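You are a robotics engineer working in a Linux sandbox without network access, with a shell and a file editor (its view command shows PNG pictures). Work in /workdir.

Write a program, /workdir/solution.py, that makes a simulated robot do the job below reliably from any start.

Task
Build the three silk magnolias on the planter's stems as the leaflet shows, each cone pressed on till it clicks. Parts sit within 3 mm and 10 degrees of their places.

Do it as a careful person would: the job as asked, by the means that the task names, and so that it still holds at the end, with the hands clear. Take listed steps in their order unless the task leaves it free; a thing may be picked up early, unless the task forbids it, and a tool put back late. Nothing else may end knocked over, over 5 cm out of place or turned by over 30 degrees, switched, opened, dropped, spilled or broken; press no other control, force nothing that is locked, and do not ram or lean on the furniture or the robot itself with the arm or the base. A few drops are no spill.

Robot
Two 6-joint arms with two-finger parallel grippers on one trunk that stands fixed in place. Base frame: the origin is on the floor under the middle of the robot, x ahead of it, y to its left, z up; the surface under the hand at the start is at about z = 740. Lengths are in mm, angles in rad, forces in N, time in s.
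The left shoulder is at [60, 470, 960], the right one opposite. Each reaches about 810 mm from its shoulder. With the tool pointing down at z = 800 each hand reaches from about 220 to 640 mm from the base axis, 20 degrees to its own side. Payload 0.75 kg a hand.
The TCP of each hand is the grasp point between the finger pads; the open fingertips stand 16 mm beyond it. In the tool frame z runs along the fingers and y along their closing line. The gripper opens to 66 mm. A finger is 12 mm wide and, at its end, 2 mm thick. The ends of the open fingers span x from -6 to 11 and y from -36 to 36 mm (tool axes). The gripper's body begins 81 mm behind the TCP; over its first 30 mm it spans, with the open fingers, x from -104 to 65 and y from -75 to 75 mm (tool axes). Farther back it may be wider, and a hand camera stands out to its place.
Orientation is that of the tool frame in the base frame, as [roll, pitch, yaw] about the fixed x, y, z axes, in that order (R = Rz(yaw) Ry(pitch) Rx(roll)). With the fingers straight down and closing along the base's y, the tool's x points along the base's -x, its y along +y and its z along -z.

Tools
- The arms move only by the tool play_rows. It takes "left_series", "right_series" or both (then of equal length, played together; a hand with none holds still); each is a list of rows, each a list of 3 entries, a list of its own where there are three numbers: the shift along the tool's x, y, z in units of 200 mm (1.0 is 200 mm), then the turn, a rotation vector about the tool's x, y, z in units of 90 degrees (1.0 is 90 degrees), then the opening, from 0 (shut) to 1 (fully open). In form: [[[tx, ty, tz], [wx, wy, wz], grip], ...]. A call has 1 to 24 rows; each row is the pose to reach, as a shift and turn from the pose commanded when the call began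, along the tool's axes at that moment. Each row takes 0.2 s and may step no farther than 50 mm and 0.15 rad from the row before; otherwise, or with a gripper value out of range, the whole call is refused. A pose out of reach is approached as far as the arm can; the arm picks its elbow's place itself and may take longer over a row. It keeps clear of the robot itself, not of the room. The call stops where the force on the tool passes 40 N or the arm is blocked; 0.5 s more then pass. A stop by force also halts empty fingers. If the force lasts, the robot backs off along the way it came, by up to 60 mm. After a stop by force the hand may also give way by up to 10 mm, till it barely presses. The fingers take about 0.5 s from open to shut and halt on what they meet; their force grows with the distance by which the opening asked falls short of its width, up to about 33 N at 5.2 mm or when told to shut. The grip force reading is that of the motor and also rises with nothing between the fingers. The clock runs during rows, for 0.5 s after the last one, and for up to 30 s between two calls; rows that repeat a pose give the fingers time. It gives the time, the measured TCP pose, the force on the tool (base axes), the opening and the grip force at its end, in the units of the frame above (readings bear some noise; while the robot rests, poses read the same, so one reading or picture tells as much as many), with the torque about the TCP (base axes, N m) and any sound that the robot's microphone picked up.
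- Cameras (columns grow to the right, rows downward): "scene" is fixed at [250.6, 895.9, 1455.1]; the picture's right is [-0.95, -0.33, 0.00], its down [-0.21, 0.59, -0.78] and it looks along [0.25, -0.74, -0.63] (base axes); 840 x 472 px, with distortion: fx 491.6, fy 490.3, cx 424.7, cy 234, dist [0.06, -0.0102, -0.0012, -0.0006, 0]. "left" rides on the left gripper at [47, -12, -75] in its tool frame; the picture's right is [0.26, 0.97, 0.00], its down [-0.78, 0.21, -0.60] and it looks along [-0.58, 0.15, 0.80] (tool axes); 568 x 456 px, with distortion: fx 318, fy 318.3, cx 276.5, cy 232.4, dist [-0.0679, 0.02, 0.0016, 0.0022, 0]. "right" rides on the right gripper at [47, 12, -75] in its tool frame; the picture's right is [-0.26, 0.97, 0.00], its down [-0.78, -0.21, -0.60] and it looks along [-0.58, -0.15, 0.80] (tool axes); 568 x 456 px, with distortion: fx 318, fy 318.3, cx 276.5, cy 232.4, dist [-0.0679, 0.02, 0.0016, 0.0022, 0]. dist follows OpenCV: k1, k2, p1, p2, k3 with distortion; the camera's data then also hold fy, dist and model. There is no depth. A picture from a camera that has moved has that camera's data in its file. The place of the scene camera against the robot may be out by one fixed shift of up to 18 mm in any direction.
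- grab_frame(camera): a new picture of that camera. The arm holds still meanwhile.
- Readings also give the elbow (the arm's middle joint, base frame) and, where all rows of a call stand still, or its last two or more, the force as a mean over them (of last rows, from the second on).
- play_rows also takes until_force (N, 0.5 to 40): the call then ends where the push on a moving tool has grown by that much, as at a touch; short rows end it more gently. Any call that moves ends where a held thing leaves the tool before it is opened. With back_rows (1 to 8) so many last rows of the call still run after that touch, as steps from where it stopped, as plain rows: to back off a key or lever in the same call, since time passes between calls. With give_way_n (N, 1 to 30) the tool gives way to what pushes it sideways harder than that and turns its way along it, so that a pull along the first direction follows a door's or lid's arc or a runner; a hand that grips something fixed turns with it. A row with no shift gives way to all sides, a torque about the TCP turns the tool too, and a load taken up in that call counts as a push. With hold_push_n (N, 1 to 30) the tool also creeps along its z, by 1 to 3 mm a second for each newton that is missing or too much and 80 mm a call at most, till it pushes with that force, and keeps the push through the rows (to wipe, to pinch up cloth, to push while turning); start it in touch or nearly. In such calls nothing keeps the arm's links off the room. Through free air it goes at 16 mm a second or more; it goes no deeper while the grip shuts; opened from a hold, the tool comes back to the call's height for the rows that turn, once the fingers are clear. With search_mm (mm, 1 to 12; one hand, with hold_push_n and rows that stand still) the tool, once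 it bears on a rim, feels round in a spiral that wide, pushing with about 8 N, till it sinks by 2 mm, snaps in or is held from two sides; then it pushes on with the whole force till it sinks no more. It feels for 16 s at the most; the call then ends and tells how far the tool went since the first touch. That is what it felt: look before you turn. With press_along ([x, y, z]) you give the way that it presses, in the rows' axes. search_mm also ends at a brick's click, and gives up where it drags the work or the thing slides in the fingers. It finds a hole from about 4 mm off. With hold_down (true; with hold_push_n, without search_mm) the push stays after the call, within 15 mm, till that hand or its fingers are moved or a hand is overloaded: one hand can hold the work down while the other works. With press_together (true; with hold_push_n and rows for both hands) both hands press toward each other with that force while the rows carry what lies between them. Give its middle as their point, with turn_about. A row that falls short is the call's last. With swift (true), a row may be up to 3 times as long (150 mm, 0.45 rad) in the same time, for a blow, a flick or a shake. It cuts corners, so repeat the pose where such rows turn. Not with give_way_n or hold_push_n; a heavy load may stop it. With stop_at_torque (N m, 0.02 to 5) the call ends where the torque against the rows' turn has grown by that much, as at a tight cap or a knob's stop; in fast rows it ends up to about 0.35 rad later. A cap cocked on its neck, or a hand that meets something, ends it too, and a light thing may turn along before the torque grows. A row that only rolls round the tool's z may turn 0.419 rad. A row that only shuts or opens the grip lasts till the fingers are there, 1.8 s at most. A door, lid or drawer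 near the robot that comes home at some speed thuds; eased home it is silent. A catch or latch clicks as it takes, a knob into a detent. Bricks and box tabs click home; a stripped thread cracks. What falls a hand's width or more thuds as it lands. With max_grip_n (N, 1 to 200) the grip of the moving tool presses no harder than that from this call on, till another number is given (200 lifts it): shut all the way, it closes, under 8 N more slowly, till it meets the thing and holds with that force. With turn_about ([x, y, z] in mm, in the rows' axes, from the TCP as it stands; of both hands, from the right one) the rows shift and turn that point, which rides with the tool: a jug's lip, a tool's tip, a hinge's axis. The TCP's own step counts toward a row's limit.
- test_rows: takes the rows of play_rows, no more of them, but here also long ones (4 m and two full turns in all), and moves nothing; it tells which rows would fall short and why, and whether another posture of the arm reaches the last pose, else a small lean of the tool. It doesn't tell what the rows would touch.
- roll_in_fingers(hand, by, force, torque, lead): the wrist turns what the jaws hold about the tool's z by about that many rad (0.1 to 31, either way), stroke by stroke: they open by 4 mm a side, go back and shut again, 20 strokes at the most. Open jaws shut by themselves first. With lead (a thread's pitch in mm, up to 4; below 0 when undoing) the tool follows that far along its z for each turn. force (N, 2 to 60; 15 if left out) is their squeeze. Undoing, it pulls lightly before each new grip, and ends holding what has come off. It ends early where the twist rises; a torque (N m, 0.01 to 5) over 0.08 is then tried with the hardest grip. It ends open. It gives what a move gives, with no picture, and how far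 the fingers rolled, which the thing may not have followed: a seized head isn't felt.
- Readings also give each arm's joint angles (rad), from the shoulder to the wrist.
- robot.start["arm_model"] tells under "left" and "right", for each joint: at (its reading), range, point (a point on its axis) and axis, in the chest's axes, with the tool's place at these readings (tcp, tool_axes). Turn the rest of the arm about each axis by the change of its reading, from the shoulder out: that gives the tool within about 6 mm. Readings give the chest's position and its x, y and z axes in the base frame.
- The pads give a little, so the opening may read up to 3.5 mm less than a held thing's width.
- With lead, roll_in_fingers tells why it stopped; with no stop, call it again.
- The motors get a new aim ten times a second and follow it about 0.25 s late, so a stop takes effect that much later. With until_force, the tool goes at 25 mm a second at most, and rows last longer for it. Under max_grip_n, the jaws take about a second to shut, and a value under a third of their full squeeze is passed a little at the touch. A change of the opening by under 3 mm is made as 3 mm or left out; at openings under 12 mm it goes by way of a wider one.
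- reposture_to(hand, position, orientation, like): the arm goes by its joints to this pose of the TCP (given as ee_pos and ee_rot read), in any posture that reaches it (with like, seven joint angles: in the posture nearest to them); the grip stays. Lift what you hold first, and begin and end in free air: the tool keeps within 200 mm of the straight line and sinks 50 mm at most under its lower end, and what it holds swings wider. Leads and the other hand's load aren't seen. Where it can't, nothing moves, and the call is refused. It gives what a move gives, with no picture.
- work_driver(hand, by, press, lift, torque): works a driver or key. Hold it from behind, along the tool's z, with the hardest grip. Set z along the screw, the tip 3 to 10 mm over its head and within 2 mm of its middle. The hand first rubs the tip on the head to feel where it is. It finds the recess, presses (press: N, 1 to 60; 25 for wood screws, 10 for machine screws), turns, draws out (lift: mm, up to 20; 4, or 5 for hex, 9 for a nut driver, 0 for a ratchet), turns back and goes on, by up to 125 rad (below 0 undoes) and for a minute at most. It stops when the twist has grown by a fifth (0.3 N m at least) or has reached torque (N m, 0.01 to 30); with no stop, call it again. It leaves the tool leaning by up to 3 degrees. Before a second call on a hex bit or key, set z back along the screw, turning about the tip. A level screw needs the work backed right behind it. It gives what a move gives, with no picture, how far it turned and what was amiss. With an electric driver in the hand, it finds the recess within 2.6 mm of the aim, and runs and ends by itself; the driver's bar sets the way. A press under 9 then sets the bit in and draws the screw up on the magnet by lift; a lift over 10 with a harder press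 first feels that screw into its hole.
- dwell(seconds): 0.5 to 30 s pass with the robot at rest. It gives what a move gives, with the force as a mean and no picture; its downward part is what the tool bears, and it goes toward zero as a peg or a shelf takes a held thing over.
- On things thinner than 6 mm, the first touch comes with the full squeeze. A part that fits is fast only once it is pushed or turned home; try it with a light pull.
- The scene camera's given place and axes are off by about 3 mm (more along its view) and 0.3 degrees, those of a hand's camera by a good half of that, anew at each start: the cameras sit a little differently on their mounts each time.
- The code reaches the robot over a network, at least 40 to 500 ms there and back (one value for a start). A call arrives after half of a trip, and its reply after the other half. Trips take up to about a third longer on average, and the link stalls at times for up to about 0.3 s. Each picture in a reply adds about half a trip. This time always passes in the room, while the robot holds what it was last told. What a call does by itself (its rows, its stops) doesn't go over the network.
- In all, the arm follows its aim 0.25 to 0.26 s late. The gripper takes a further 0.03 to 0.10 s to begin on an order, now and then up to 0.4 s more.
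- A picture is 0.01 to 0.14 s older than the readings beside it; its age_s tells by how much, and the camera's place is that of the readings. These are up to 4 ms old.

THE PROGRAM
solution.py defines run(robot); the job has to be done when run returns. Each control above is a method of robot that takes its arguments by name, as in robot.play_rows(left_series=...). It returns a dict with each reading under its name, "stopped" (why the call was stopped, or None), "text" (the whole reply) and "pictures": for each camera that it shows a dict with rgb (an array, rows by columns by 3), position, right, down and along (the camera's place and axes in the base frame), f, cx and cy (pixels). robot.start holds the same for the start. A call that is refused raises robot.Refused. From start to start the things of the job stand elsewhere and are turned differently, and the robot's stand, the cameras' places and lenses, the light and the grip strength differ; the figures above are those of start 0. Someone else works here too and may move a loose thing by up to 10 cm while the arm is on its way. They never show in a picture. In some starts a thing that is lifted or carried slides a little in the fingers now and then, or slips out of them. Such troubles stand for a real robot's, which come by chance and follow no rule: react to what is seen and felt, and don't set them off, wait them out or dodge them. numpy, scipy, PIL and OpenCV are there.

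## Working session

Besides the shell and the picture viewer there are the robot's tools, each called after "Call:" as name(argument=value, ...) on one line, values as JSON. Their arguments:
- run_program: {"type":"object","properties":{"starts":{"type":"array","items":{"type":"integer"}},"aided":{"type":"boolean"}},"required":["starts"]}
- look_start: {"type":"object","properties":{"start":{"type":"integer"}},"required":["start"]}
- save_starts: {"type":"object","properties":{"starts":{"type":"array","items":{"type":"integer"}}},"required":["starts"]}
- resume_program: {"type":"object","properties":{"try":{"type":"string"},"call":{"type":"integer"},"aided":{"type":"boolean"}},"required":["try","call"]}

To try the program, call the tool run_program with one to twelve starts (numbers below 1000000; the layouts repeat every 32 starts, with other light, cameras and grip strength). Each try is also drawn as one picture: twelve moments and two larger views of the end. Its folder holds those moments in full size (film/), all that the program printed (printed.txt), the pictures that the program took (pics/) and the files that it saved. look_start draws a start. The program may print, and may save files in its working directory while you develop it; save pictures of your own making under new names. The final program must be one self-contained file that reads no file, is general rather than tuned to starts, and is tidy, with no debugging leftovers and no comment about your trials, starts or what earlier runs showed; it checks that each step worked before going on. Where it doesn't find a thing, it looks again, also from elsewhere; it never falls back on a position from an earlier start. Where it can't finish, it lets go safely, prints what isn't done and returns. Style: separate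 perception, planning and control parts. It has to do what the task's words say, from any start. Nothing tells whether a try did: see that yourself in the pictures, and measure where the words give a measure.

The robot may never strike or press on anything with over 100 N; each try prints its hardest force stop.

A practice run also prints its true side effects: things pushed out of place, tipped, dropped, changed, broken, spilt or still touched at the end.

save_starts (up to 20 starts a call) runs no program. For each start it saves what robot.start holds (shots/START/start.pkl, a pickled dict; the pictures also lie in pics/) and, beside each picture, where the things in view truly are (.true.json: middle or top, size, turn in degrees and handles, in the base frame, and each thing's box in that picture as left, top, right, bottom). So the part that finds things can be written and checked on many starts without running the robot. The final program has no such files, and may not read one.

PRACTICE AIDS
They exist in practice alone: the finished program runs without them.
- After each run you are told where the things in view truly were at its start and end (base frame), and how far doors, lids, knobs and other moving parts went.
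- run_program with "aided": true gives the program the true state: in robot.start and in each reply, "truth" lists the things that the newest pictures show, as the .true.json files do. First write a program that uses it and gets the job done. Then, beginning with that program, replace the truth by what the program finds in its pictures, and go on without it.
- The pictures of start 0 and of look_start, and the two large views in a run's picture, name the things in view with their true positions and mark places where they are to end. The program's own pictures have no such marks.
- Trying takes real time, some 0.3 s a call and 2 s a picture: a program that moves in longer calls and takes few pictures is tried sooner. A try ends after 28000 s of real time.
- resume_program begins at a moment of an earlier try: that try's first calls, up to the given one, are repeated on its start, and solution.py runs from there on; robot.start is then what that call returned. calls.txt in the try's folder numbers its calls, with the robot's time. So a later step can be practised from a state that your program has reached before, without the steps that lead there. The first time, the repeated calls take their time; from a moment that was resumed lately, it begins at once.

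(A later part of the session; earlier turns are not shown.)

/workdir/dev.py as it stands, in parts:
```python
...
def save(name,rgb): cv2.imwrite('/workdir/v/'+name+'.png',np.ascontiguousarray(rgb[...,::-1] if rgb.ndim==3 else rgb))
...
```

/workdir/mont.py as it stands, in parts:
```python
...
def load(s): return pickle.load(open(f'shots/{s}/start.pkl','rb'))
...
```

```bash
cd /workdir && sed -n 2520,2857p solution.py
```

```text
    def caps(self, stem):
        """Whether the held cone is over the pin, rather than pushed back or aside in the fingers."""
        self.inspect()
        miss = self.held.origin - self.tip(stem)
        return np.linalg.norm(miss[:2]) < 3.2 and miss[2] < -3.0

    def thread(self, move):
        stem, axes = move.stem, self.hover(move.stem, move.goal.axes)
        try:
            self.enter(stem, axes)
            if self.lower(np.r_[self.tip(stem)[:2], move.goal.origin[2]], axes) > 4.5:
                raise Trouble(f"the {move.part} sticks on the pin")
        except Trouble:
            if self.grips():    # else it has left the fingers, and may have slid down the pin
                raise
        self.leave(replace(move.goal, origin=np.r_[self.tip(stem)[:2], move.goal.origin[2]], axes=axes))

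    def leave(self, goal):
        """Lets go of a part on its pin, and turns leaves or petals back if they spin as it does."""
        self.scene.planter.add_layer(self.move.stem)
        for tries_left in range(8, -1, -1):
            if self.hold:
                self.release()
            self.withdraw()
            error = self.check(goal)
            if abs(error) < self.TURN_TOLERANCE:
                return
            if tries_left:
                with suppress(Trouble):     # whatever comes of it, the part is looked at again
                    self.turn_back(replace(goal, axes=rot_z(goal.yaw + error)), error)
        print(f"The {goal} stays turned by {np.degrees(error):.0f} degrees.")

    def check(self, goal):
        """Looks at a part that the hand has left on a pin, and tells how far it is turned from its place."""
        views = []
        self.arm.anchor()
        for rise in (0.0, 12.0, 12.0):
            if rise:
                self.arm.sink(-rise)
                self.arm.grip(self.roomy_opening(self.arm.q, self.arm.opening))
            views.append(self.arm.look())
            error = find_turn_on_pin(views, goal)
            if error is not None:
                return error
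        raise NotOnPin(f"the {goal} doesn't show on its pin")

    def turn_back(self, placed, error):
        """Takes a part on its pin, and turns it back by as much of `error` as the arm has room for."""
        arm, move = self.arm, self.move
        azimuth, tilt, twist = self.planner.turning_grasp(move, -error, bearing(arm.pose[1][:, 0]))
        position, axes = grasp_pose(placed, azimuth - placed.yaw, tilt)
        opening = opening_for(placed.kind)
        self.approach(position + UP * (self.tip(move.stem)[2] + PIN_HOVER - placed.origin[2]), axes, opening)
        self.close_on(position, axes, opening)
        self.hold, axes = Hold.of(placed, *arm.pose), rot_z(placed.yaw + twist)
        arm.slide(*self.hold.hand_pose(placed.origin + UP * 3, axes), step=4)
        self.lower(placed.origin, axes)

    def press_on(self, move):
        """Sets the cone on the pin and presses ever harder till it clicks."""
        arm = self.arm
        self.enter(move.stem, self.hover(move.stem, move.goal.axes))
        arm.heard = ""
        with suppress(Stopped):
            for force in self.PRESSES:
                arm.push(-UP * force)
                if "snap" in arm.heard or np.linalg.norm((self.held.origin - self.tip(move.stem))[:2]) > 5:
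                    break
            arm.push(np.zeros(3))
        if "snap" not in arm.heard:
            raise Trouble("the cone didn't click")
        self.scene.planter.add_layer(move.stem)
        self.release()
        self.withdraw()

    # ---- the planter

    def shift(self, shift):
        """Lifts an end of the planter just off the table by its pin, draws it along and sets it down."""
        arm, position = self.arm, shift.grip_point - shift.axes @ PAD
        self.approach(position + UP * Shift.HOVER, shift.axes, Shift.OPENING)
        self.close_on(position, shift.axes, Shift.OPENING)
        position, axes = arm.pose
        start = position + axes @ PAD

        def moved():
            return arm.pose[0] + arm.pose[1] @ PAD - start

        try:
            if not 3 < arm.width < 8:
                raise PinLost("the fingers missed the planter's pin")
            arm.push(UP * 3.5)
            arm.slide(position + UP * 6, axes, step=3)
            for force in (5.5, 7.5, 9.5, 11.5):
                if moved()[2] < 4:
                    arm.push(UP * force)
            aim = arm.q + shift.stroke
            arm.follow(np.linspace(arm.q, aim, int(np.linalg.norm(shift.way) / 2.5))[1:])
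            aim, axes = arm.mount.chain.forward(aim)
            for _ in range(3 if arm.q[2] > Shift.STRETCHED else 0):
                short = shift.way + UP * 6 - moved()
                if np.linalg.norm(short) > 7:
                    aim = aim + short / max(np.linalg.norm(short) / 12, 1)
                    arm.slide(aim, axes, step=3)
            arm.slide(arm.pose[0] - UP * moved()[2], arm.pose[1], step=3)
            arm.push(np.zeros(3))
        finally:
            self.scene.planter.pose = replace(shift, way=moved() * [1, 1, 0]).poses[-1]
            arm.relax()
            arm.grip(Shift.OPENING)
        self.withdraw()

    def nudge(self, nudge):
        """Pushes the planter along the table, and backs out from under the flowers."""
        arm, forward = self.arm, unit(nudge.way)
        arm.grip(0.0)
        arm.travel(Room(self.scene), arm.posture(nudge.position - forward * Nudge.RUN_UP, nudge.axes))
        try:
            arm.slide(nudge.position, nudge.axes, step=5)
            arm.push(forward * Nudge.FRICTION)
            arm.slide(nudge.position + nudge.way, nudge.axes, step=10)
            arm.push(np.zeros(3))
        finally:
            pushed = (arm.pose[0] - nudge.position) @ forward
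            self.scene.planter.pose += max(pushed, 0) / np.linalg.norm(nudge.way) * np.r_[nudge.way[:2], nudge.turn]
            arm.slide(arm.pose[0] - forward * (Nudge.RUN_UP + min(pushed, 0)), nudge.axes, step=6)


# =============================================================================
# Control: the job
# =============================================================================

FAULTS = (Trouble, ValueError, cv2.error)     # the last two come of pictures that defy the fits


class Job:
    MOST_TROUBLES = 25
    MOST_STEPS = 80
    MOST_RETHINKS = 2       # how often everything is looked at afresh when no step is found
    MOST_USES = {Shift: 7, Pull: 6, Nudge: 3}

    def __init__(self, robot):
        self.scene = Scene()
        self.arms = {}
        self.arms.update({side: Arm(robot, side, self.arms) for side in SIDES})
        self.hands = {side: Hand(arm, self.scene, self.chains) for side, arm in self.arms.items()}
        self.lookouts = None
        self.planter_in_doubt = False
        self.sought = Counter()     # the parts that were still missing after the last search
        self.uses = Counter()       # of each class of step
        self.surveys = 0

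    def chains(self):
        return {side: arm.mount.chain for side, arm in self.arms.items()}

    def use(self, side):
        """The hand that is to work; the other one is parked."""
        for other in SIDES:
            if other != side:
                self.hands[other].park()
        return self.hands[side]

    # ---- looking

    def survey(self):
        """Looks over the table with each hand, calibrates the arms, and finds the planter and the parts.

        Each time it is tried again, it looks from other places."""
        views, change = {}, np.multiply((-15, 6, 10, 8, 0), (0, 1, -0.5, 2)[self.surveys % 4])
        self.surveys += 1
        for side, arm in self.arms.items():
            arm.anchor()
            arm.glide([lookout(side, *REST)], 1.5, FULL_OPENING)
        for side, arm in self.arms.items():
            views[side] = []
            arm.anchor()
            for values in SURVEY:
                arm.glide([lookout(side, *(values + change))], 1.2)
                views[side].append(arm.look())
            arm.glide([lookout(side, 400, 25, 1080, -120, -25), lookout(side, *REST)], 1.5)
            balance_colours(arm.mount, views[side])
        sightings = Sightings(views["left"] + views["right"])
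        if len(sightings.holes) < 20 or calibrate([arm.mount for arm in self.arms.values()], sightings) > 1.0:
            raise Trouble("the pictures don't agree on where the parts lie")
        self.lookouts = Lookouts({side: views[side][0] for side in SIDES})
        self.scene.planter = find_planter(sightings.views)
        if self.scene.planter is None:
            raise Trouble("the planter is not to be seen")
        self.scene.home = self.scene.planter.pose.copy()
        for view in sightings.views:
            self.scene.ground.add_view(view, self.scene.planter)
        self.scene.note_parts(sightings.parts())
        self.seek_parts(sightings)

    def look_at(self, points, weights, eyes):
        """Takes the picture that shows most of the points, from none of the places in `eyes`."""
        side, posture, seen, eye = self.lookouts.best(self.scene, points, weights, eyes)
        eyes.append(eye)
        self.use(side).withdraw()
        self.arms[side].travel(Room(self.scene), posture, FULL_OPENING)
        view = self.arms[side].look()
        self.scene.ground.add_view(view, self.scene.planter)
        self.scene.forget_gone(view)
        return view, seen

    def seek_parts(self, sightings, pictures=10):
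        """Looks where the table has been seen least, till no part is missing."""
        ground, eyes = self.scene.ground, []
        for _ in range(pictures):
            for place in sightings.unconfirmed(self.scene.loose):
                ground.doubt(place, 20, 40.0)
            if not self.scene.missing():
                break
            points, weights = ground.wanted_points()
            sightings.add(self.look_at(points, weights, eyes)[0])
            self.scene.note_parts(sightings.parts())
        self.sought = self.scene.missing()

    def measure_planter(self):
        """Measures the planter afresh, with all that lies round it."""
        scene, eyes, sightings = self.scene, [], Sightings()
        points = level_grid((-180, -75), (181, 76), 30.0, Planter.SOIL[2]).reshape(-1, 3)
        points, weights = scene.planter.foot + points @ scene.planter.axes.T, np.ones(len(points))
        for count in range(10):
            view, seen = self.look_at(points, weights, eyes)
            weights[seen] *= 0.5
            sightings.add(view)
            planter = find_planter(sightings.views, scene.planter) if count >= 3 else None
            if planter:
                scene.planter = replace(planter, confirmed=True)
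                scene.note_parts(sightings.parts())
                for hand in self.hands.values():
                    hand.pin_errors.clear()
                self.planter_in_doubt = False
                return
        raise Trouble("the planter is not to be seen")

    def trace(self, move):
        """Seeks a part that doesn't show on its pin; unless it lies on the table, it is on the pin after all."""
        planter = self.scene.planter
        missing = self.scene.missing()[move.part.sort]
        planter.add_layer(move.stem, -1)
        self.scene.ground.doubt(planter.tip(move.stem), 170, 10.0)
        try:
            self.seek_parts(Sightings(), 6)
        finally:
            if self.scene.missing()[move.part.sort] > missing:
                planter.add_layer(move.stem)

    # ---- working

    def next_step(self):
        """Brings what is known of the scene up to date, and plans the next step in it; None if there is none."""
        for hand in self.hands.values():
            hand.free()
        if self.scene.planter is None:
            self.survey()
        elif self.planter_in_doubt:
            self.measure_planter()
        self.sought &= self.scene.missing()
        if self.scene.missing() - self.sought:
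            self.seek_parts(Sightings())
        barred = [sort for sort, most in self.MOST_USES.items() if self.uses[sort] >= most]
        return Strategy(self.scene, self.chains()).next_step(barred)

    def perform(self, step):
        hand = self.use(step.side)
        self.uses[type(step)] += 1
        self.planter_in_doubt |= isinstance(step, (Shift, Nudge))
        if isinstance(step, Shift):
            hand.shift(step)
        elif isinstance(step, Nudge):
            hand.nudge(step)
        elif isinstance(step, Pull):
            hand.pull(step)
        else:
            self.bring(hand, step)

    def bring(self, hand, move):
        try:
            hand.carry_out(move)
        except NotOnPin as doubt:
            print(doubt)
            self.trace(move)
        except Trouble as trouble:
            self.planter_in_doubt |= isinstance(trouble, PinLost)
            if not isinstance(trouble, Surprise):
                move.part.mishaps.append(move)
            raise

    def work(self):
        troubles = rethinks = 0
        for _ in range(self.MOST_STEPS):
            try:
                step = self.next_step()
                if step is not None:
                    self.perform(step)
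                elif self.scene.planter.complete or rethinks == self.MOST_RETHINKS:
                    return
                else:
                    rethinks += 1
                    self.planter_in_doubt, self.sought = True, Counter()
            except FAULTS as trouble:
                print(trouble)
                troubles += 1
                if troubles > self.MOST_TROUBLES:
                    return

    def finish(self):
        """Lets go, takes the hands away and tells what is left undone."""
        for hand in self.hands.values():
            for attempt in range(5):
                try:
                    if hand.hold and attempt == 3:
                        hand.release()
                    hand.free()
                    hand.park()
                    break
                except FAULTS as trouble:
                    print(trouble)
        if self.scene.planter is None:
            print("Not done: none of the flowers is built.")
            return
        for stem in STEMS:
            wanted = self.scene.planter.wanted(stem)
            if wanted:
                print(f"Not done: stem {stem + 2} still lacks:", ", ".join(map(str, wanted)))
        if self.scene.planter_astray:
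            print("Not done: the planter isn't back in its place.")


def run(robot):
    job = Job(robot)
    try:
        job.work()
    finally:
        job.finish()
```

Call:
run_program(starts=[165,166,167,168,169,170,171,172], aided=false)

```text
start 165: the program ran to its end; ended at 1100 s after 588 calls; force stops 0; side effects: none; picture: runs/048_start165/film.png
truly, at the start (base frame, mm): stem planter middle [520.0, 71.0, 847.0], turned -1.0 degrees; leaf pair middle [634.0, 276.0, 746.0], turned -113.0 degrees; wide petal ring middle [315.0, 433.0, 751.0], turned -146.0 degrees; narrow petal ring middle [319.0, -288.0, 756.0], turned -147.0 degrees; stamen ring middle [567.0, 178.0, 745.0], turned 83.0 degrees; leaf pair middle [597.0, -226.0, 746.0], turned 83.0 degrees; wide petal ring middle [350.0, 275.0, 751.0], turned -88.0 degrees; narrow petal ring middle [478.0, -217.0, 756.0], turned -95.0 degrees; stamen ring middle [545.0, 282.0, 745.0], turned 4.0 degrees; leaf pair middle [489.0, -311.0, 746.0], turned 161.0 degrees; wide petal ring middle [490.0, 424.0, 751.0], turned -101.0 degrees; narrow petal ring middle [354.0, -173.0, 756.0], turned -169.0 degrees; stamen ring middle [471.0, -18.0, 745.0], turned -51.0 degrees; flower cone middle [530.0, -10.0, 748.0], turned 156.0 degrees; flower cone middle [318.0, -79.0, 748.0], turned 107.0 degrees; flower cone middle [483.0, 189.0, 748.0], turned -39.0 degrees
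truly, at the end (base frame, mm): stem planter middle [481.0, 82.0, 847.0], turned 14.0 degrees; leaf pair middle [601.0, 112.0, 861.0], turned -166.0 degrees; wide petal ring middle [361.0, 54.0, 878.0], turned 73.0 degrees; narrow petal ring middle [361.0, 54.0, 895.0], turned 73.0 degrees; stamen ring middle [602.0, 112.0, 896.0], turned 72.0 degrees; leaf pair middle [481.0, 82.0, 906.0], turned -166.0 degrees; wide petal ring middle [482.0, 84.0, 923.0], turned 70.0 degrees; narrow petal ring middle [482.0, 81.0, 940.0], turned -48.0 degrees; stamen ring middle [361.0, 52.0, 896.0], turned 68.0 degrees; leaf pair middle [361.0, 53.0, 861.0], turned 12.0 degrees; wide petal ring middle [601.0, 113.0, 878.0], turned 72.0 degrees; narrow petal ring middle [600.0, 111.0, 895.0], turned -168.0 degrees; stamen ring middle [481.0, 82.0, 941.0], turned -93.0 degrees; flower cone middle [481.0, 82.0, 959.0], turned -139.0 degrees; flower cone middle [360.0, 52.0, 914.0], turned -153.0 degrees; flower cone middle [601.0, 112.0, 914.0], turned 82.0 degrees

start 166: the program ran to its end; ended at 1216 s after 630 calls; force stops 0; side effects: none; picture: runs/048_start166/film.png
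truly, at the start (base frame, mm): stem planter middle [523.0, 117.0, 847.0], turned 91.0 degrees; leaf pair middle [629.0, 257.0, 746.0], turned 119.0 degrees; wide petal ring middle [388.0, 446.0, 751.0], turned 89.0 degrees; narrow petal ring middle [378.0, -180.0, 756.0], turned 22.0 degrees; stamen ring middle [446.0, -12.0, 745.0], turned -35.0 degrees; leaf pair middle [522.0, -124.0, 746.0], turned 100.0 degrees; wide petal ring middle [361.0, 296.0, 751.0], turned -9.0 degrees; narrow petal ring middle [726.0, -260.0, 756.0], turned -74.0 degrees; stamen ring middle [306.0, -10.0, 745.0], turned -28.0 degrees; leaf pair middle [626.0, -207.0, 746.0], turned -84.0 degrees; wide petal ring middle [546.0, 433.0, 751.0], turned -7.0 degrees; narrow petal ring middle [407.0, 159.0, 756.0], turned -156.0 degrees; stamen ring middle [430.0, 37.0, 745.0], turned 98.0 degrees; flower cone middle [385.0, -17.0, 748.0], turned 117.0 degrees; flower cone middle [619.0, 52.0, 748.0], turned -30.0 degrees; flower cone middle [447.0, -285.0, 748.0], turned -41.0 degrees
truly, at the end (base frame, mm): stem planter middle [491.0, 110.0, 847.0], turned 91.0 degrees; leaf pair middle [488.0, 233.0, 861.0], turned 91.0 degrees; wide petal ring middle [487.0, 234.0, 878.0], turned 149.0 degrees; narrow petal ring middle [493.0, -15.0, 895.0], turned -91.0 degrees; stamen ring middle [493.0, -14.0, 896.0], turned 14.0 degrees; leaf pair middle [493.0, -14.0, 861.0], turned 92.0 degrees; wide petal ring middle [492.0, 110.0, 923.0], turned 31.0 degrees; narrow petal ring middle [491.0, 108.0, 940.0], turned -88.0 degrees; stamen ring middle [488.0, 233.0, 896.0], turned 14.0 degrees; leaf pair middle [490.0, 109.0, 906.0], turned -89.0 degrees; wide petal ring middle [495.0, -13.0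, 878.0], turned 31.0 degrees; narrow petal ring middle [489.0, 234.0, 895.0], turned 30.0 degrees; stamen ring middle [490.0, 109.0, 941.0], turned 76.0 degrees; flower cone middle [491.0, 110.0, 959.0], turned -117.0 degrees; flower cone middle [488.0, 234.0, 914.0], turned 69.0 degrees; flower cone middle [493.0, -14.0, 914.0], turned -80.0 degrees
the narrow petal ring isn't where it was

start 167: the program ran to its end; ended at 758 s after 492 calls; force stops 0; side effects: none; picture: runs/048_start167/film.png
truly, at the start (base frame, mm): stem planter middle [518.0, 29.0, 847.0], turned -156.0 degrees; leaf pair middle [587.0, 243.0, 746.0], turned 121.0 degrees; wide petal ring middle [325.0, 452.0, 751.0], turned 6.0 degrees; narrow petal ring middle [461.0, -342.0, 756.0], turned 170.0 degrees; stamen ring middle [303.0, 201.0, 745.0], turned 156.0 degrees; leaf pair middle [605.0, -151.0, 746.0], turned 8.0 degrees; wide petal ring middle [381.0, 307.0, 751.0], turned -67.0 degrees; narrow petal ring middle [336.0, -129.0, 756.0], turned 163.0 degrees; stamen ring middle [276.0, 8.0, 745.0], turned 25.0 degrees; leaf pair middle [673.0, -242.0, 746.0], turned -26.0 degrees; wide petal ring middle [680.0, 433.0, 751.0], turned 33.0 degrees; narrow petal ring middle [305.0, 94.0, 756.0], turned -113.0 degrees; stamen ring middle [379.0, -241.0, 745.0], turned -173.0 degrees; flower cone middle [471.0, -162.0, 748.0], turned -144.0 degrees; flower cone middle [464.0, -249.0, 748.0], turned -106.0 degrees; flower cone middle [466.0, -100.0, 748.0], turned -175.0 degrees
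truly, at the end (base frame, mm): stem planter middle [518.0, 29.0, 847.0], turned -156.0 degrees; leaf pair middle [632.0, 80.0, 861.0], turned 26.0 degrees; wide petal ring middle [403.0, -22.0, 878.0], turned -155.0 degrees; narrow petal ring middle [406.0, -22.0, 895.0], turned -35.0 degrees; stamen ring middle [631.0, 79.0, 896.0], turned -31.0 degrees; leaf pair middle [405.0, -21.0, 861.0], turned 25.0 degrees; wide petal ring middle [519.0, 31.0, 923.0], turned 82.0 degrees; narrow petal ring middle [518.0, 30.0, 940.0], turned 84.0 degrees; stamen ring middle [519.0, 29.0, 941.0], turned 109.0 degrees; leaf pair middle [519.0, 29.0, 906.0], turned 21.0 degrees; wide petal ring middle [633.0, 79.0, 878.0], turned -33.0 degrees; narrow petal ring middle [633.0, 79.0, 895.0], turned -35.0 degrees; stamen ring middle [405.0, -21.0, 896.0], turned 3.0 degrees; flower cone middle [632.0, 79.0, 914.0], turned 92.0 degrees; flower cone middle [405.0, -21.0, 914.0], turned 164.0 degrees; flower cone middle [518.0, 29.0, 959.0], turned -94.0 degrees

start 168: the program ran to its end; ended at 964 s after 608 calls; force stops 0; side effects: none; picture: runs/048_start168/film.png
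truly, at the start (base frame, mm): stem planter middle [572.0, 67.0, 847.0], turned -89.0 degrees; leaf pair middle [506.0, 343.0, 746.0], turned 0.0 degrees; wide petal ring middle [367.0, 432.0, 751.0], turned -99.0 degrees; narrow petal ring middle [315.0, -264.0, 756.0], turned -110.0 degrees; stamen ring middle [496.0, -16.0, 745.0], turned 172.0 degrees; leaf pair middle [513.0, -212.0, 746.0], turned -5.0 degrees; wide petal ring middle [396.0, 239.0, 751.0], turned 86.0 degrees; narrow petal ring middle [446.0, -312.0, 756.0], turned -104.0 degrees; stamen ring middle [378.0, 51.0, 745.0], turned -40.0 degrees; leaf pair middle [660.0, -235.0, 746.0], turned 120.0 degrees; wide petal ring middle [570.0, 438.0, 751.0], turned -101.0 degrees; narrow petal ring middle [349.0, -134.0, 756.0], turned 12.0 degrees; stamen ring middle [475.0, 71.0, 745.0], turned 85.0 degrees; flower cone middle [446.0, -150.0, 748.0], turned -35.0 degrees; flower cone middle [277.0, -57.0, 748.0], turned 153.0 degrees; flower cone middle [396.0, -11.0, 748.0], turned -112.0 degrees
truly, at the end (base frame, mm): stem planter middle [572.0, 67.0, 847.0], turned -89.0 degrees; leaf pair middle [570.0, 191.0, 861.0], turned 92.0 degrees; wide petal ring middle [572.0, 191.0, 878.0], turned 29.0 degrees; narrow petal ring middle [575.0, -56.0, 895.0], turned 31.0 degrees; stamen ring middle [572.0, 67.0, 941.0], turned 134.0 degrees; leaf pair middle [572.0, 67.0, 906.0], turned -89.0 degrees; wide petal ring middle [571.0, 68.0, 923.0], turned 146.0 degrees; narrow petal ring middle [573.0, 68.0, 940.0], turned 30.0 degrees; stamen ring middle [570.0, 191.0, 896.0], turned 36.0 degrees; leaf pair middle [574.0, -57.0, 861.0], turned 91.0 degrees; wide petal ring middle [574.0, -58.0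, 878.0], turned -89.0 degrees; narrow petal ring middle [569.0, 191.0, 895.0], turned 151.0 degrees; stamen ring middle [575.0, -57.0, 896.0], turned 143.0 degrees; flower cone middle [574.0, -57.0, 914.0], turned -108.0 degrees; flower cone middle [572.0, 67.0, 959.0], turned -170.0 degrees; flower cone middle [570.0, 191.0, 914.0], turned 65.0 degrees
the narrow petal ring sits too far askew in the fingers

start 169: the program ran to its end; ended at 868 s after 535 calls; force stops 0; side effects: none; picture: runs/048_start169/film.png
truly, at the start (base frame, mm): stem planter middle [526.0, -18.0, 847.0], turned -89.0 degrees; leaf pair middle [521.0, 205.0, 746.0], turned 140.0 degrees; wide petal ring middle [324.0, 339.0, 751.0], turned 175.0 degrees; narrow petal ring middle [389.0, -375.0, 756.0], turned 88.0 degrees; stamen ring middle [441.0, -29.0, 745.0], turned 133.0 degrees; leaf pair middle [472.0, -270.0, 746.0], turned 5.0 degrees; wide petal ring middle [352.0, 190.0, 751.0], turned -56.0 degrees; narrow petal ring middle [508.0, -369.0, 756.0], turned -13.0 degrees; stamen ring middle [437.0, -135.0, 745.0], turned 108.0 degrees; leaf pair middle [762.0, -383.0, 746.0], turned -41.0 degrees; wide petal ring middle [506.0, 339.0, 751.0], turned -99.0 degrees; narrow petal ring middle [340.0, -228.0, 756.0], turned 143.0 degrees; stamen ring middle [552.0, -200.0, 745.0], turned 80.0 degrees; flower cone middle [324.0, -36.0, 748.0], turned -55.0 degrees; flower cone middle [651.0, -288.0, 748.0], turned -40.0 degrees; flower cone middle [323.0, 14.0, 748.0], turned -14.0 degrees
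truly, at the end (base frame, mm): stem planter middle [526.0, -19.0, 847.0], turned -89.0 degrees; leaf pair middle [524.0, 105.0, 861.0], turned 91.0 degrees; wide petal ring middle [526.0, 106.0, 878.0], turned 30.0 degrees; narrow petal ring middle [528.0, -144.0, 895.0], turned -87.0 degrees; stamen ring middle [525.0, 105.0, 896.0], turned 78.0 degrees; leaf pair middle [527.0, -142.0, 861.0], turned -85.0 degrees; wide petal ring middle [524.0, -18.0, 923.0], turned 150.0 degrees; narrow petal ring middle [525.0, -18.0, 940.0], turned 149.0 degrees; stamen ring middle [526.0, -18.0, 941.0], turned 178.0 degrees; leaf pair middle [526.0, -19.0, 906.0], turned -88.0 degrees; wide petal ring middle [528.0, -144.0, 878.0], turned -85.0 degrees; narrow petal ring middle [523.0, 106.0, 895.0], turned 152.0 degrees; stamen ring middle [527.0, -143.0, 896.0], turned 77.0 degrees; flower cone middle [527.0, -142.0, 914.0], turned -75.0 degrees; flower cone middle [526.0, -19.0, 959.0], turned 179.0 degrees; flower cone middle [524.0, 105.0, 914.0], turned 104.0 degrees

start 170: the program ran to its end; ended at 899 s after 562 calls; force stops 0; side effects: none; picture: runs/048_start170/film.png
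truly, at the start (base frame, mm): stem planter middle [568.0, -77.0, 847.0], turned -108.0 degrees; leaf pair middle [501.0, 184.0, 746.0], turned -151.0 degrees; wide petal ring middle [455.0, 336.0, 751.0], turned -86.0 degrees; narrow petal ring middle [340.0, -423.0, 756.0], turned 49.0 degrees; stamen ring middle [368.0, -108.0, 745.0], turned -98.0 degrees; leaf pair middle [425.0, 58.0, 746.0], turned 100.0 degrees; wide petal ring middle [314.0, 168.0, 751.0], turned -13.0 degrees; narrow petal ring middle [502.0, -336.0, 756.0], turned -130.0 degrees; stamen ring middle [522.0, 102.0, 745.0], turned 142.0 degrees; leaf pair middle [751.0, -337.0, 746.0], turned -133.0 degrees; wide petal ring middle [588.0, 352.0, 751.0], turned -179.0 degrees; narrow petal ring middle [326.0, -231.0, 756.0], turned -1.0 degrees; stamen ring middle [600.0, 127.0, 745.0], turned -102.0 degrees; flower cone middle [369.0, 49.0, 748.0], turned 105.0 degrees; flower cone middle [334.0, -312.0, 748.0], turned -54.0 degrees; flower cone middle [309.0, -91.0, 748.0], turned -63.0 degrees
truly, at the end (base frame, mm): stem planter middle [548.0, -67.0, 847.0], turned -99.0 degrees; leaf pair middle [567.0, 55.0, 861.0], turned 84.0 degrees; wide petal ring middle [566.0, 57.0, 878.0], turned 139.0 degrees; narrow petal ring middle [567.0, 54.0, 895.0], turned -99.0 degrees; stamen ring middle [531.0, -189.0, 896.0], turned 47.0 degrees; leaf pair middle [530.0, -189.0, 861.0], turned 81.0 degrees; wide petal ring middle [548.0, -68.0, 923.0], turned -101.0 degrees; narrow petal ring middle [547.0, -66.0, 940.0], turned 139.0 degrees; stamen ring middle [548.0, -67.0, 941.0], turned -99.0 degrees; leaf pair middle [549.0, -66.0, 906.0], turned -99.0 degrees; wide petal ring middle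 [529.0, -188.0, 878.0], turned 141.0 degrees; narrow petal ring middle [530.0, -189.0, 895.0], turned 139.0 degrees; stamen ring middle [567.0, 56.0, 896.0], turned -112.0 degrees; flower cone middle [567.0, 56.0, 914.0], turned 109.0 degrees; flower cone middle [530.0, -189.0, 914.0], turned -78.0 degrees; flower cone middle [548.0, -67.0, 959.0], turned -172.0 degrees
the fingers missed the stamen ring
the stamen ring or its neighbours lie otherwise than planned

start 171: the program ran to its end; ended at 1012 s after 583 calls; force stops 0; side effects: none; picture: runs/048_start171/film.png
truly, at the start (base frame, mm): stem planter middle [531.0, 17.0, 847.0], turned -91.0 degrees; leaf pair middle [524.0, 237.0, 746.0], turned -3.0 degrees; wide petal ring middle [402.0, 335.0, 751.0], turned -85.0 degrees; narrow petal ring middle [335.0, -323.0, 756.0], turned -122.0 degrees; stamen ring middle [635.0, 160.0, 745.0], turned -112.0 degrees; leaf pair middle [610.0, -251.0, 746.0], turned 3.0 degrees; wide petal ring middle [333.0, 198.0, 751.0], turned 79.0 degrees; narrow petal ring middle [481.0, -363.0, 756.0], turned -158.0 degrees; stamen ring middle [425.0, 190.0, 745.0], turned -25.0 degrees; leaf pair middle [621.0, -364.0, 746.0], turned -116.0 degrees; wide petal ring middle [665.0, 338.0, 751.0], turned -73.0 degrees; narrow petal ring middle [375.0, -49.0, 756.0], turned -83.0 degrees; stamen ring middle [453.0, 128.0, 745.0], turned 72.0 degrees; flower cone middle [627.0, -34.0, 748.0], turned 0.0 degrees; flower cone middle [452.0, -213.0, 748.0], turned 155.0 degrees; flower cone middle [391.0, -130.0, 748.0], turned 157.0 degrees
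truly, at the end (base frame, mm): stem planter middle [492.0, 13.0, 847.0], turned -107.0 degrees; leaf pair middle [530.0, 131.0, 861.0], turned 72.0 degrees; wide petal ring middle [531.0, 132.0, 878.0], turned 10.0 degrees; narrow petal ring middle [455.0, -104.0, 895.0], turned 134.0 degrees; stamen ring middle [529.0, 132.0, 896.0], turned -125.0 degrees; leaf pair middle [455.0, -105.0, 861.0], turned 73.0 degrees; wide petal ring middle [492.0, 12.0, 923.0], turned -108.0 degrees; narrow petal ring middle [494.0, 14.0, 940.0], turned 13.0 degrees; stamen ring middle [456.0, -106.0, 896.0], turned -100.0 degrees; leaf pair middle [493.0, 14.0, 906.0], turned -107.0 degrees; wide petal ring middle [455.0, -106.0, 878.0], turned -107.0 degrees; narrow petal ring middle [529.0, 130.0, 895.0], turned -113.0 degrees; stamen ring middle [493.0, 13.0, 941.0], turned 1.0 degrees; flower cone middle [455.0, -105.0, 914.0], turned -80.0 degrees; flower cone middle [529.0, 132.0, 914.0], turned 101.0 degrees; flower cone middle [492.0, 13.0, 959.0], turned -175.0 degrees
the cone or its neighbours lie otherwise than planned

start 172: the program ran to its end; ended at 937 s after 538 calls; force stops 0; side effects: none; picture: runs/048_start172/film.png
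truly, at the start (base frame, mm): stem planter middle [578.0, -69.0, 847.0], turned -80.0 degrees; leaf pair middle [602.0, 161.0, 746.0], turned 118.0 degrees; wide petal ring middle [402.0, 338.0, 751.0], turned -92.0 degrees; narrow petal ring middle [400.0, -416.0, 756.0], turned -88.0 degrees; stamen ring middle [453.0, 33.0, 745.0], turned -62.0 degrees; leaf pair middle [734.0, -253.0, 746.0], turned 123.0 degrees; wide petal ring middle [405.0, 191.0, 751.0], turned -67.0 degrees; narrow petal ring middle [551.0, -378.0, 756.0], turned 20.0 degrees; stamen ring middle [437.0, -126.0, 745.0], turned 131.0 degrees; leaf pair middle [647.0, -344.0, 746.0], turned -86.0 degrees; wide petal ring middle [545.0, 318.0, 751.0], turned -90.0 degrees; narrow petal ring middle [379.0, -300.0, 756.0], turned 41.0 degrees; stamen ring middle [333.0, -134.0, 745.0], turned 32.0 degrees; flower cone middle [422.0, 83.0, 748.0], turned -59.0 degrees; flower cone middle [465.0, -242.0, 748.0], turned -27.0 degrees; flower cone middle [473.0, -302.0, 748.0], turned 86.0 degrees
truly, at the end (base frame, mm): stem planter middle [578.0, -69.0, 847.0], turned -80.0 degrees; leaf pair middle [558.0, 53.0, 861.0], turned 98.0 degrees; wide petal ring middle [559.0, 55.0, 878.0], turned 39.0 degrees; narrow petal ring middle [598.0, -191.0, 895.0], turned 160.0 degrees; stamen ring middle [557.0, 53.0, 896.0], turned -107.0 degrees; leaf pair middle [599.0, -191.0, 861.0], turned 101.0 degrees; wide petal ring middle [579.0, -67.0, 923.0], turned 41.0 degrees; narrow petal ring middle [577.0, -68.0, 940.0], turned 159.0 degrees; stamen ring middle [578.0, -68.0, 941.0], turned 167.0 degrees; leaf pair middle [578.0, -68.0, 906.0], turned -79.0 degrees; wide petal ring middle [600.0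, -193.0, 878.0], turned -78.0 degrees; narrow petal ring middle [558.0, 52.0, 895.0], turned -80.0 degrees; stamen ring middle [599.0, -191.0, 896.0], turned -146.0 degrees; flower cone middle [557.0, 53.0, 914.0], turned 127.0 degrees; flower cone middle [599.0, -191.0, 914.0], turned -80.0 degrees; flower cone middle [578.0, -69.0, 959.0], turned -141.0 degrees
the wide petal ring isn't where it was
```

```bash
cd /workdir; cmp solution.py runs/048_start172/solution.py && cmp solution.py runs/046_start141/solution.py && echo same; grep -n -i "trial\|earlier run\|start [0-9]\|debug\|open(\|imwrite\|pickle\|truth" solution.py; sed -n 1,30p solution.py; sed -n '/^class Planter/,/^class /p' solution.py | head -90
```

```text
same
"""Builds the three silk magnolias on the planter's stems.

Lengths are in mm and angles in rad, in the robot's base frame.
"""
from collections import Counter
from contextlib import suppress
from dataclasses import dataclass, field, replace
from functools import cache, cached_property
from itertools import permutations, product

import cv2
import numpy as np
from scipy import ndimage
from scipy.cluster.hierarchy import fclusterdata
from scipy.interpolate import CubicSpline
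from scipy.optimize import minimize
from scipy.spatial.transform import Rotation


# =============================================================================
# Geometry and kinematics
# =============================================================================

UP = np.array([0.0, 0.0, 1.0])
TABLE = 740.0
WORK_LOW, WORK_HIGH = (230.0, -520.0), (850.0, 620.0)     # the corners of the table area in reach
SIDES = ("left", "right")
SHOULDER = {"left": np.array([60.0, 470.0, 960.0]), "right": np.array([60.0, -470.0, 960.0])}
UPPER_ARM = np.array([59.55, 0.0, 300.0])
FOREARM = 300.0
class Planter:
    """Its place and turn, and how many layers each of its stems bears."""
    pose: np.ndarray        # x, y, yaw
    layers: dict = field(default_factory=lambda: dict.fromkeys(STEMS, 0))
    confirmed: bool = False     # measured afresh since the last part went on

    BOX = (140.0, 42.5, 57.0)       # half length, half width, height
    SOIL = (131.9, 34.35, 56.2)
    STEM_SPACING = 124.0
    PIN_LENGTH = 55.0

    @property
    def axes(self):
        return rot_z(self.pose[2])

    @property
    def foot(self):
        return np.array([*self.pose[:2], TABLE])

    def collar(self, stem):
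        return self.foot + self.axes @ [self.STEM_SPACING * stem, 0.0, 115.0 if stem else 160.0]

    def tip(self, stem):
        return self.collar(stem) + UP * self.PIN_LENGTH

    def place(self, stem, kind):
        """The part of this kind on this stem, as the leaflet shows it: the middle flower is the pink
        one, the leaves lie along the planter, and a long petal of each ring points to its right end."""
        seat = self.collar(stem) + UP * sum(below.hub for below in LAYERS[:LAYERS.index(kind)])
        return Part(kind, stem == 0 and kind in (WIDE, NARROW), seat, self.axes)

    @property
    def complete(self):
        return all(count == len(LAYERS) for count in self.layers.values())

    def add_layer(self, stem, count=1):
        self.layers[stem] += count
        self.confirmed = False

    def parts(self, stem):
        return [self.place(stem, kind) for kind in LAYERS[:self.layers[stem]]]

    def wanted(self, stem):
        return [self.place(stem, kind) for kind in LAYERS[self.layers[stem]:]]

    def shows(self, eye, points):
        """Which points the box and the flowers leave in view from `eye`."""
        share = np.maximum(TABLE + self.SOIL[2] - points[..., 2:], 0) / (eye[..., 2:] - points[..., 2:])
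        at_rim = (points + share * (eye - points) - self.foot) @ self.axes
        clear = (share[..., 0] < 1e-3) | (abs(at_rim[..., :2]) > np.add(self.BOX[:2], 8)).any(-1)
        for stem in STEMS:
            if self.layers[stem]:
                clear &= np.linalg.norm(np.cross(unit(points - eye), self.collar(stem) + UP * 25 - eye), axis=-1) > 55
        return clear

    def fit(self, views):
        """Fits the pose to the edges of the soil."""
        def model(pose):
            planter = Planter(pose, self.layers)
            corners = np.array([[1, 1, 1], [1, -1, 1], [-1, -1, 1], [-1, 1, 1]]) * self.SOIL
            return [Outline(planter.foot + corners @ planter.axes.T, darkness,
                            lambda view, points: planter.shows(view.camera.origin, points))]

        return fit_outlines(views, model, self.pose, [10, 10, 0.1], (10, 6, 4, 3, 2))


def seek_planter(views):
    """The rough pose (x, y, yaw) of the oblong of dark soil, with its x to the robot's right."""
    step = 4.0
    grid = level_grid(WORK_LOW, WORK_HIGH, step, TABLE + Planter.SOIL[2])
    tints = np.stack([view.tints(grid) for view in views], 1)
    soil = (is_green(tints).sum(0) - is_wood(tints).sum(0)) / (np.isfinite(tints[0]).sum(0) + 0.5)
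    cells = level_grid((-144, -144), (145, 145), step, 0.0)
    best = (-np.inf, None)
    for yaw in deg(np.arange(-180, 0, 3)):
        inside = (abs(cells @ rot_z(yaw))[..., :2] < Planter.SOIL[:2]).all(-1)
        score = cv2.filter2D(soil, -1, inside / inside.sum(), borderType=cv2.BORDER_CONSTANT)
        if score.max() > best[0]:
            best = score.max(), np.array([*grid.reshape(-1, 3)[np.argmax(score), :2], yaw])
    return best[1]


def find_planter(views, before=None):
    """The planter that the pictures show, or None; its stems keep the names they had `before`."""
    guesses = [Planter(seek_planter(views))]
    if before:
        guesses[0].pose[2] = before.pose[2] + wrap(guesses[0].pose[2] - before.pose[2], np.pi)
        guesses = [Planter(guesses[0].pose, before.layers), before]
    best = max((guess.fit(views) for guess in guesses), key=lambda fit: fit.found)
    return Planter(best.values, guesses[0].layers) if best.share > 0.5 and best.found > 100 else None
```

View /workdir/runs/048_start165/film.png

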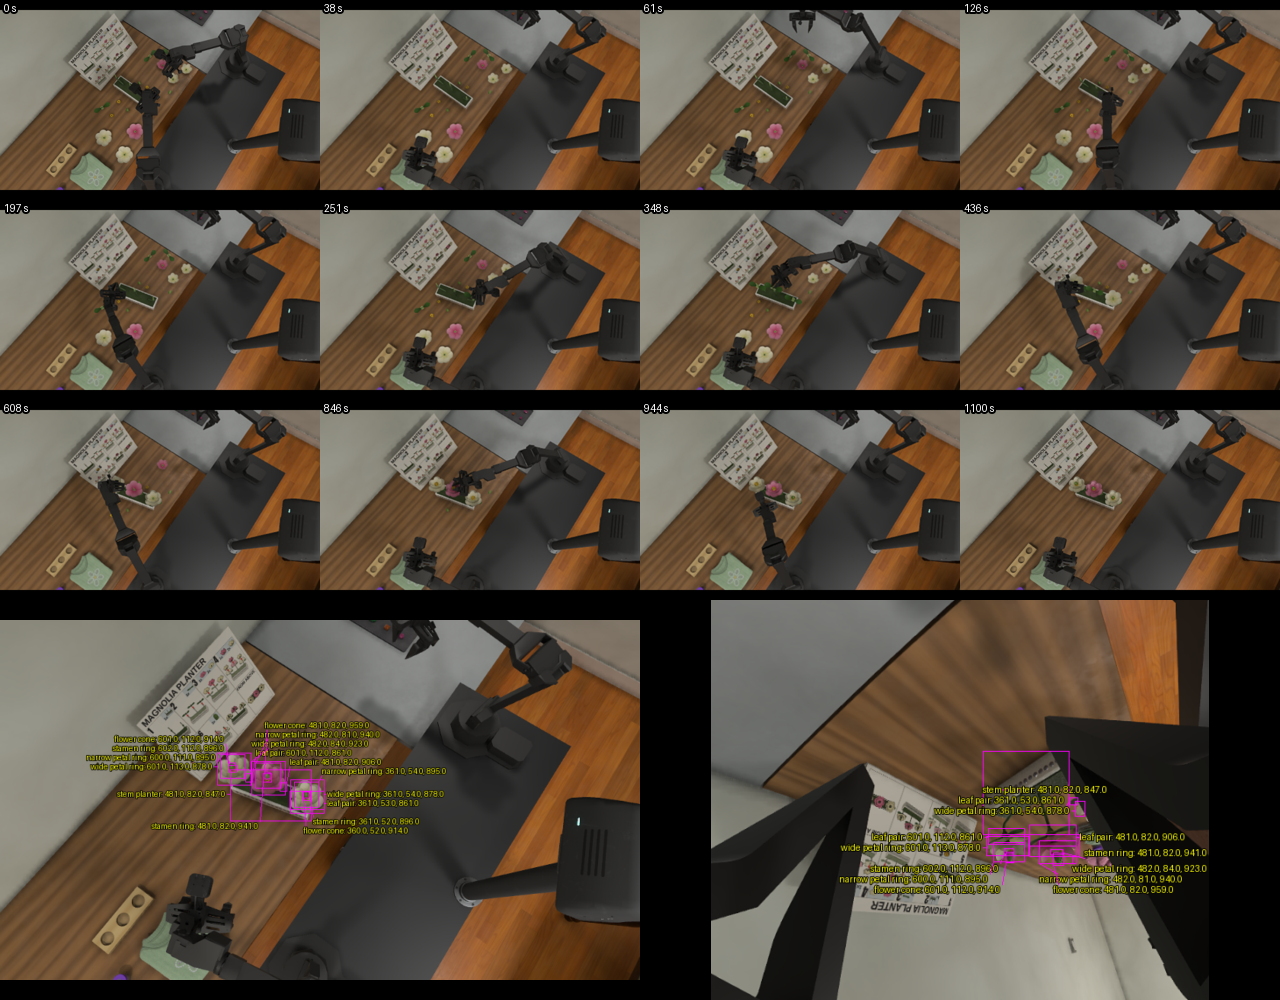

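```bash
cd /workdir && export OMP_NUM_THREADS=1 && cat > sym_check.py <<'EOF'
import glob, json, numpy as np, cv2
from PIL import Image
def best(run, x, y, yaw):
    out = []
    for f in sorted(glob.glob(f"runs/{run}/pics/0[0-4]*_[lr]*.json")):
        d = json.load(open(f))
        R = np.array([d["right"], d["down"], d["along"]]); p = np.array(d["position"])
        a = np.array([np.cos(np.radians(yaw)), np.sin(np.radians(yaw)), 0]); b = np.cross([0,0,1], a)
        pts = np.array([[x, y, 740] + s*150*a + t*50*b + [0,0,h] for s in (-1,1) for t in (-1,1) for h in (0,120)])
        c = (pts - p) @ R.T
        uv = c[:, :2] / c[:, 2:] * 318 + [276, 232]
        if (c[:,2] > 0).all() and (uv > 0).all() and (uv < [568, 456]).all():
            out.append((np.ptp(uv[:,0]) * np.ptp(uv[:,1]), f, uv))
    return sorted(out, key=lambda o: -o[0])[:2]
rows = []
for run, x, y, yaw in (("046_start145",518,85,-90), ("047_start159",564,45,92), ("048_start169",526,-18,-89), ("047_start155",458,179,91)):
    tiles = []
    for _, f, uv in best(run, x, y, yaw):
        im = np.array(Image.open(f[:-5] + ".png").convert("RGB"))
        lo, hi = uv.min(0).astype(int), uv.max(0).astype(int)
        t = cv2.resize(im[lo[1]:hi[1], lo[0]:hi[0]], (600, 300), interpolation=cv2.INTER_CUBIC)
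        cv2.putText(t, f"{run} yaw {yaw}", (5, 18), 0, 0.6, (255,255,0), 2); tiles.append(t)
    tiles += [np.zeros((300,600,3), np.uint8)] * (2 - len(tiles))
    rows.append(np.hstack(tiles))
Image.fromarray(np.vstack(rows)).save("sym_check.png")
EOF
python3 sym_check.py
```

```text
(no output)
```

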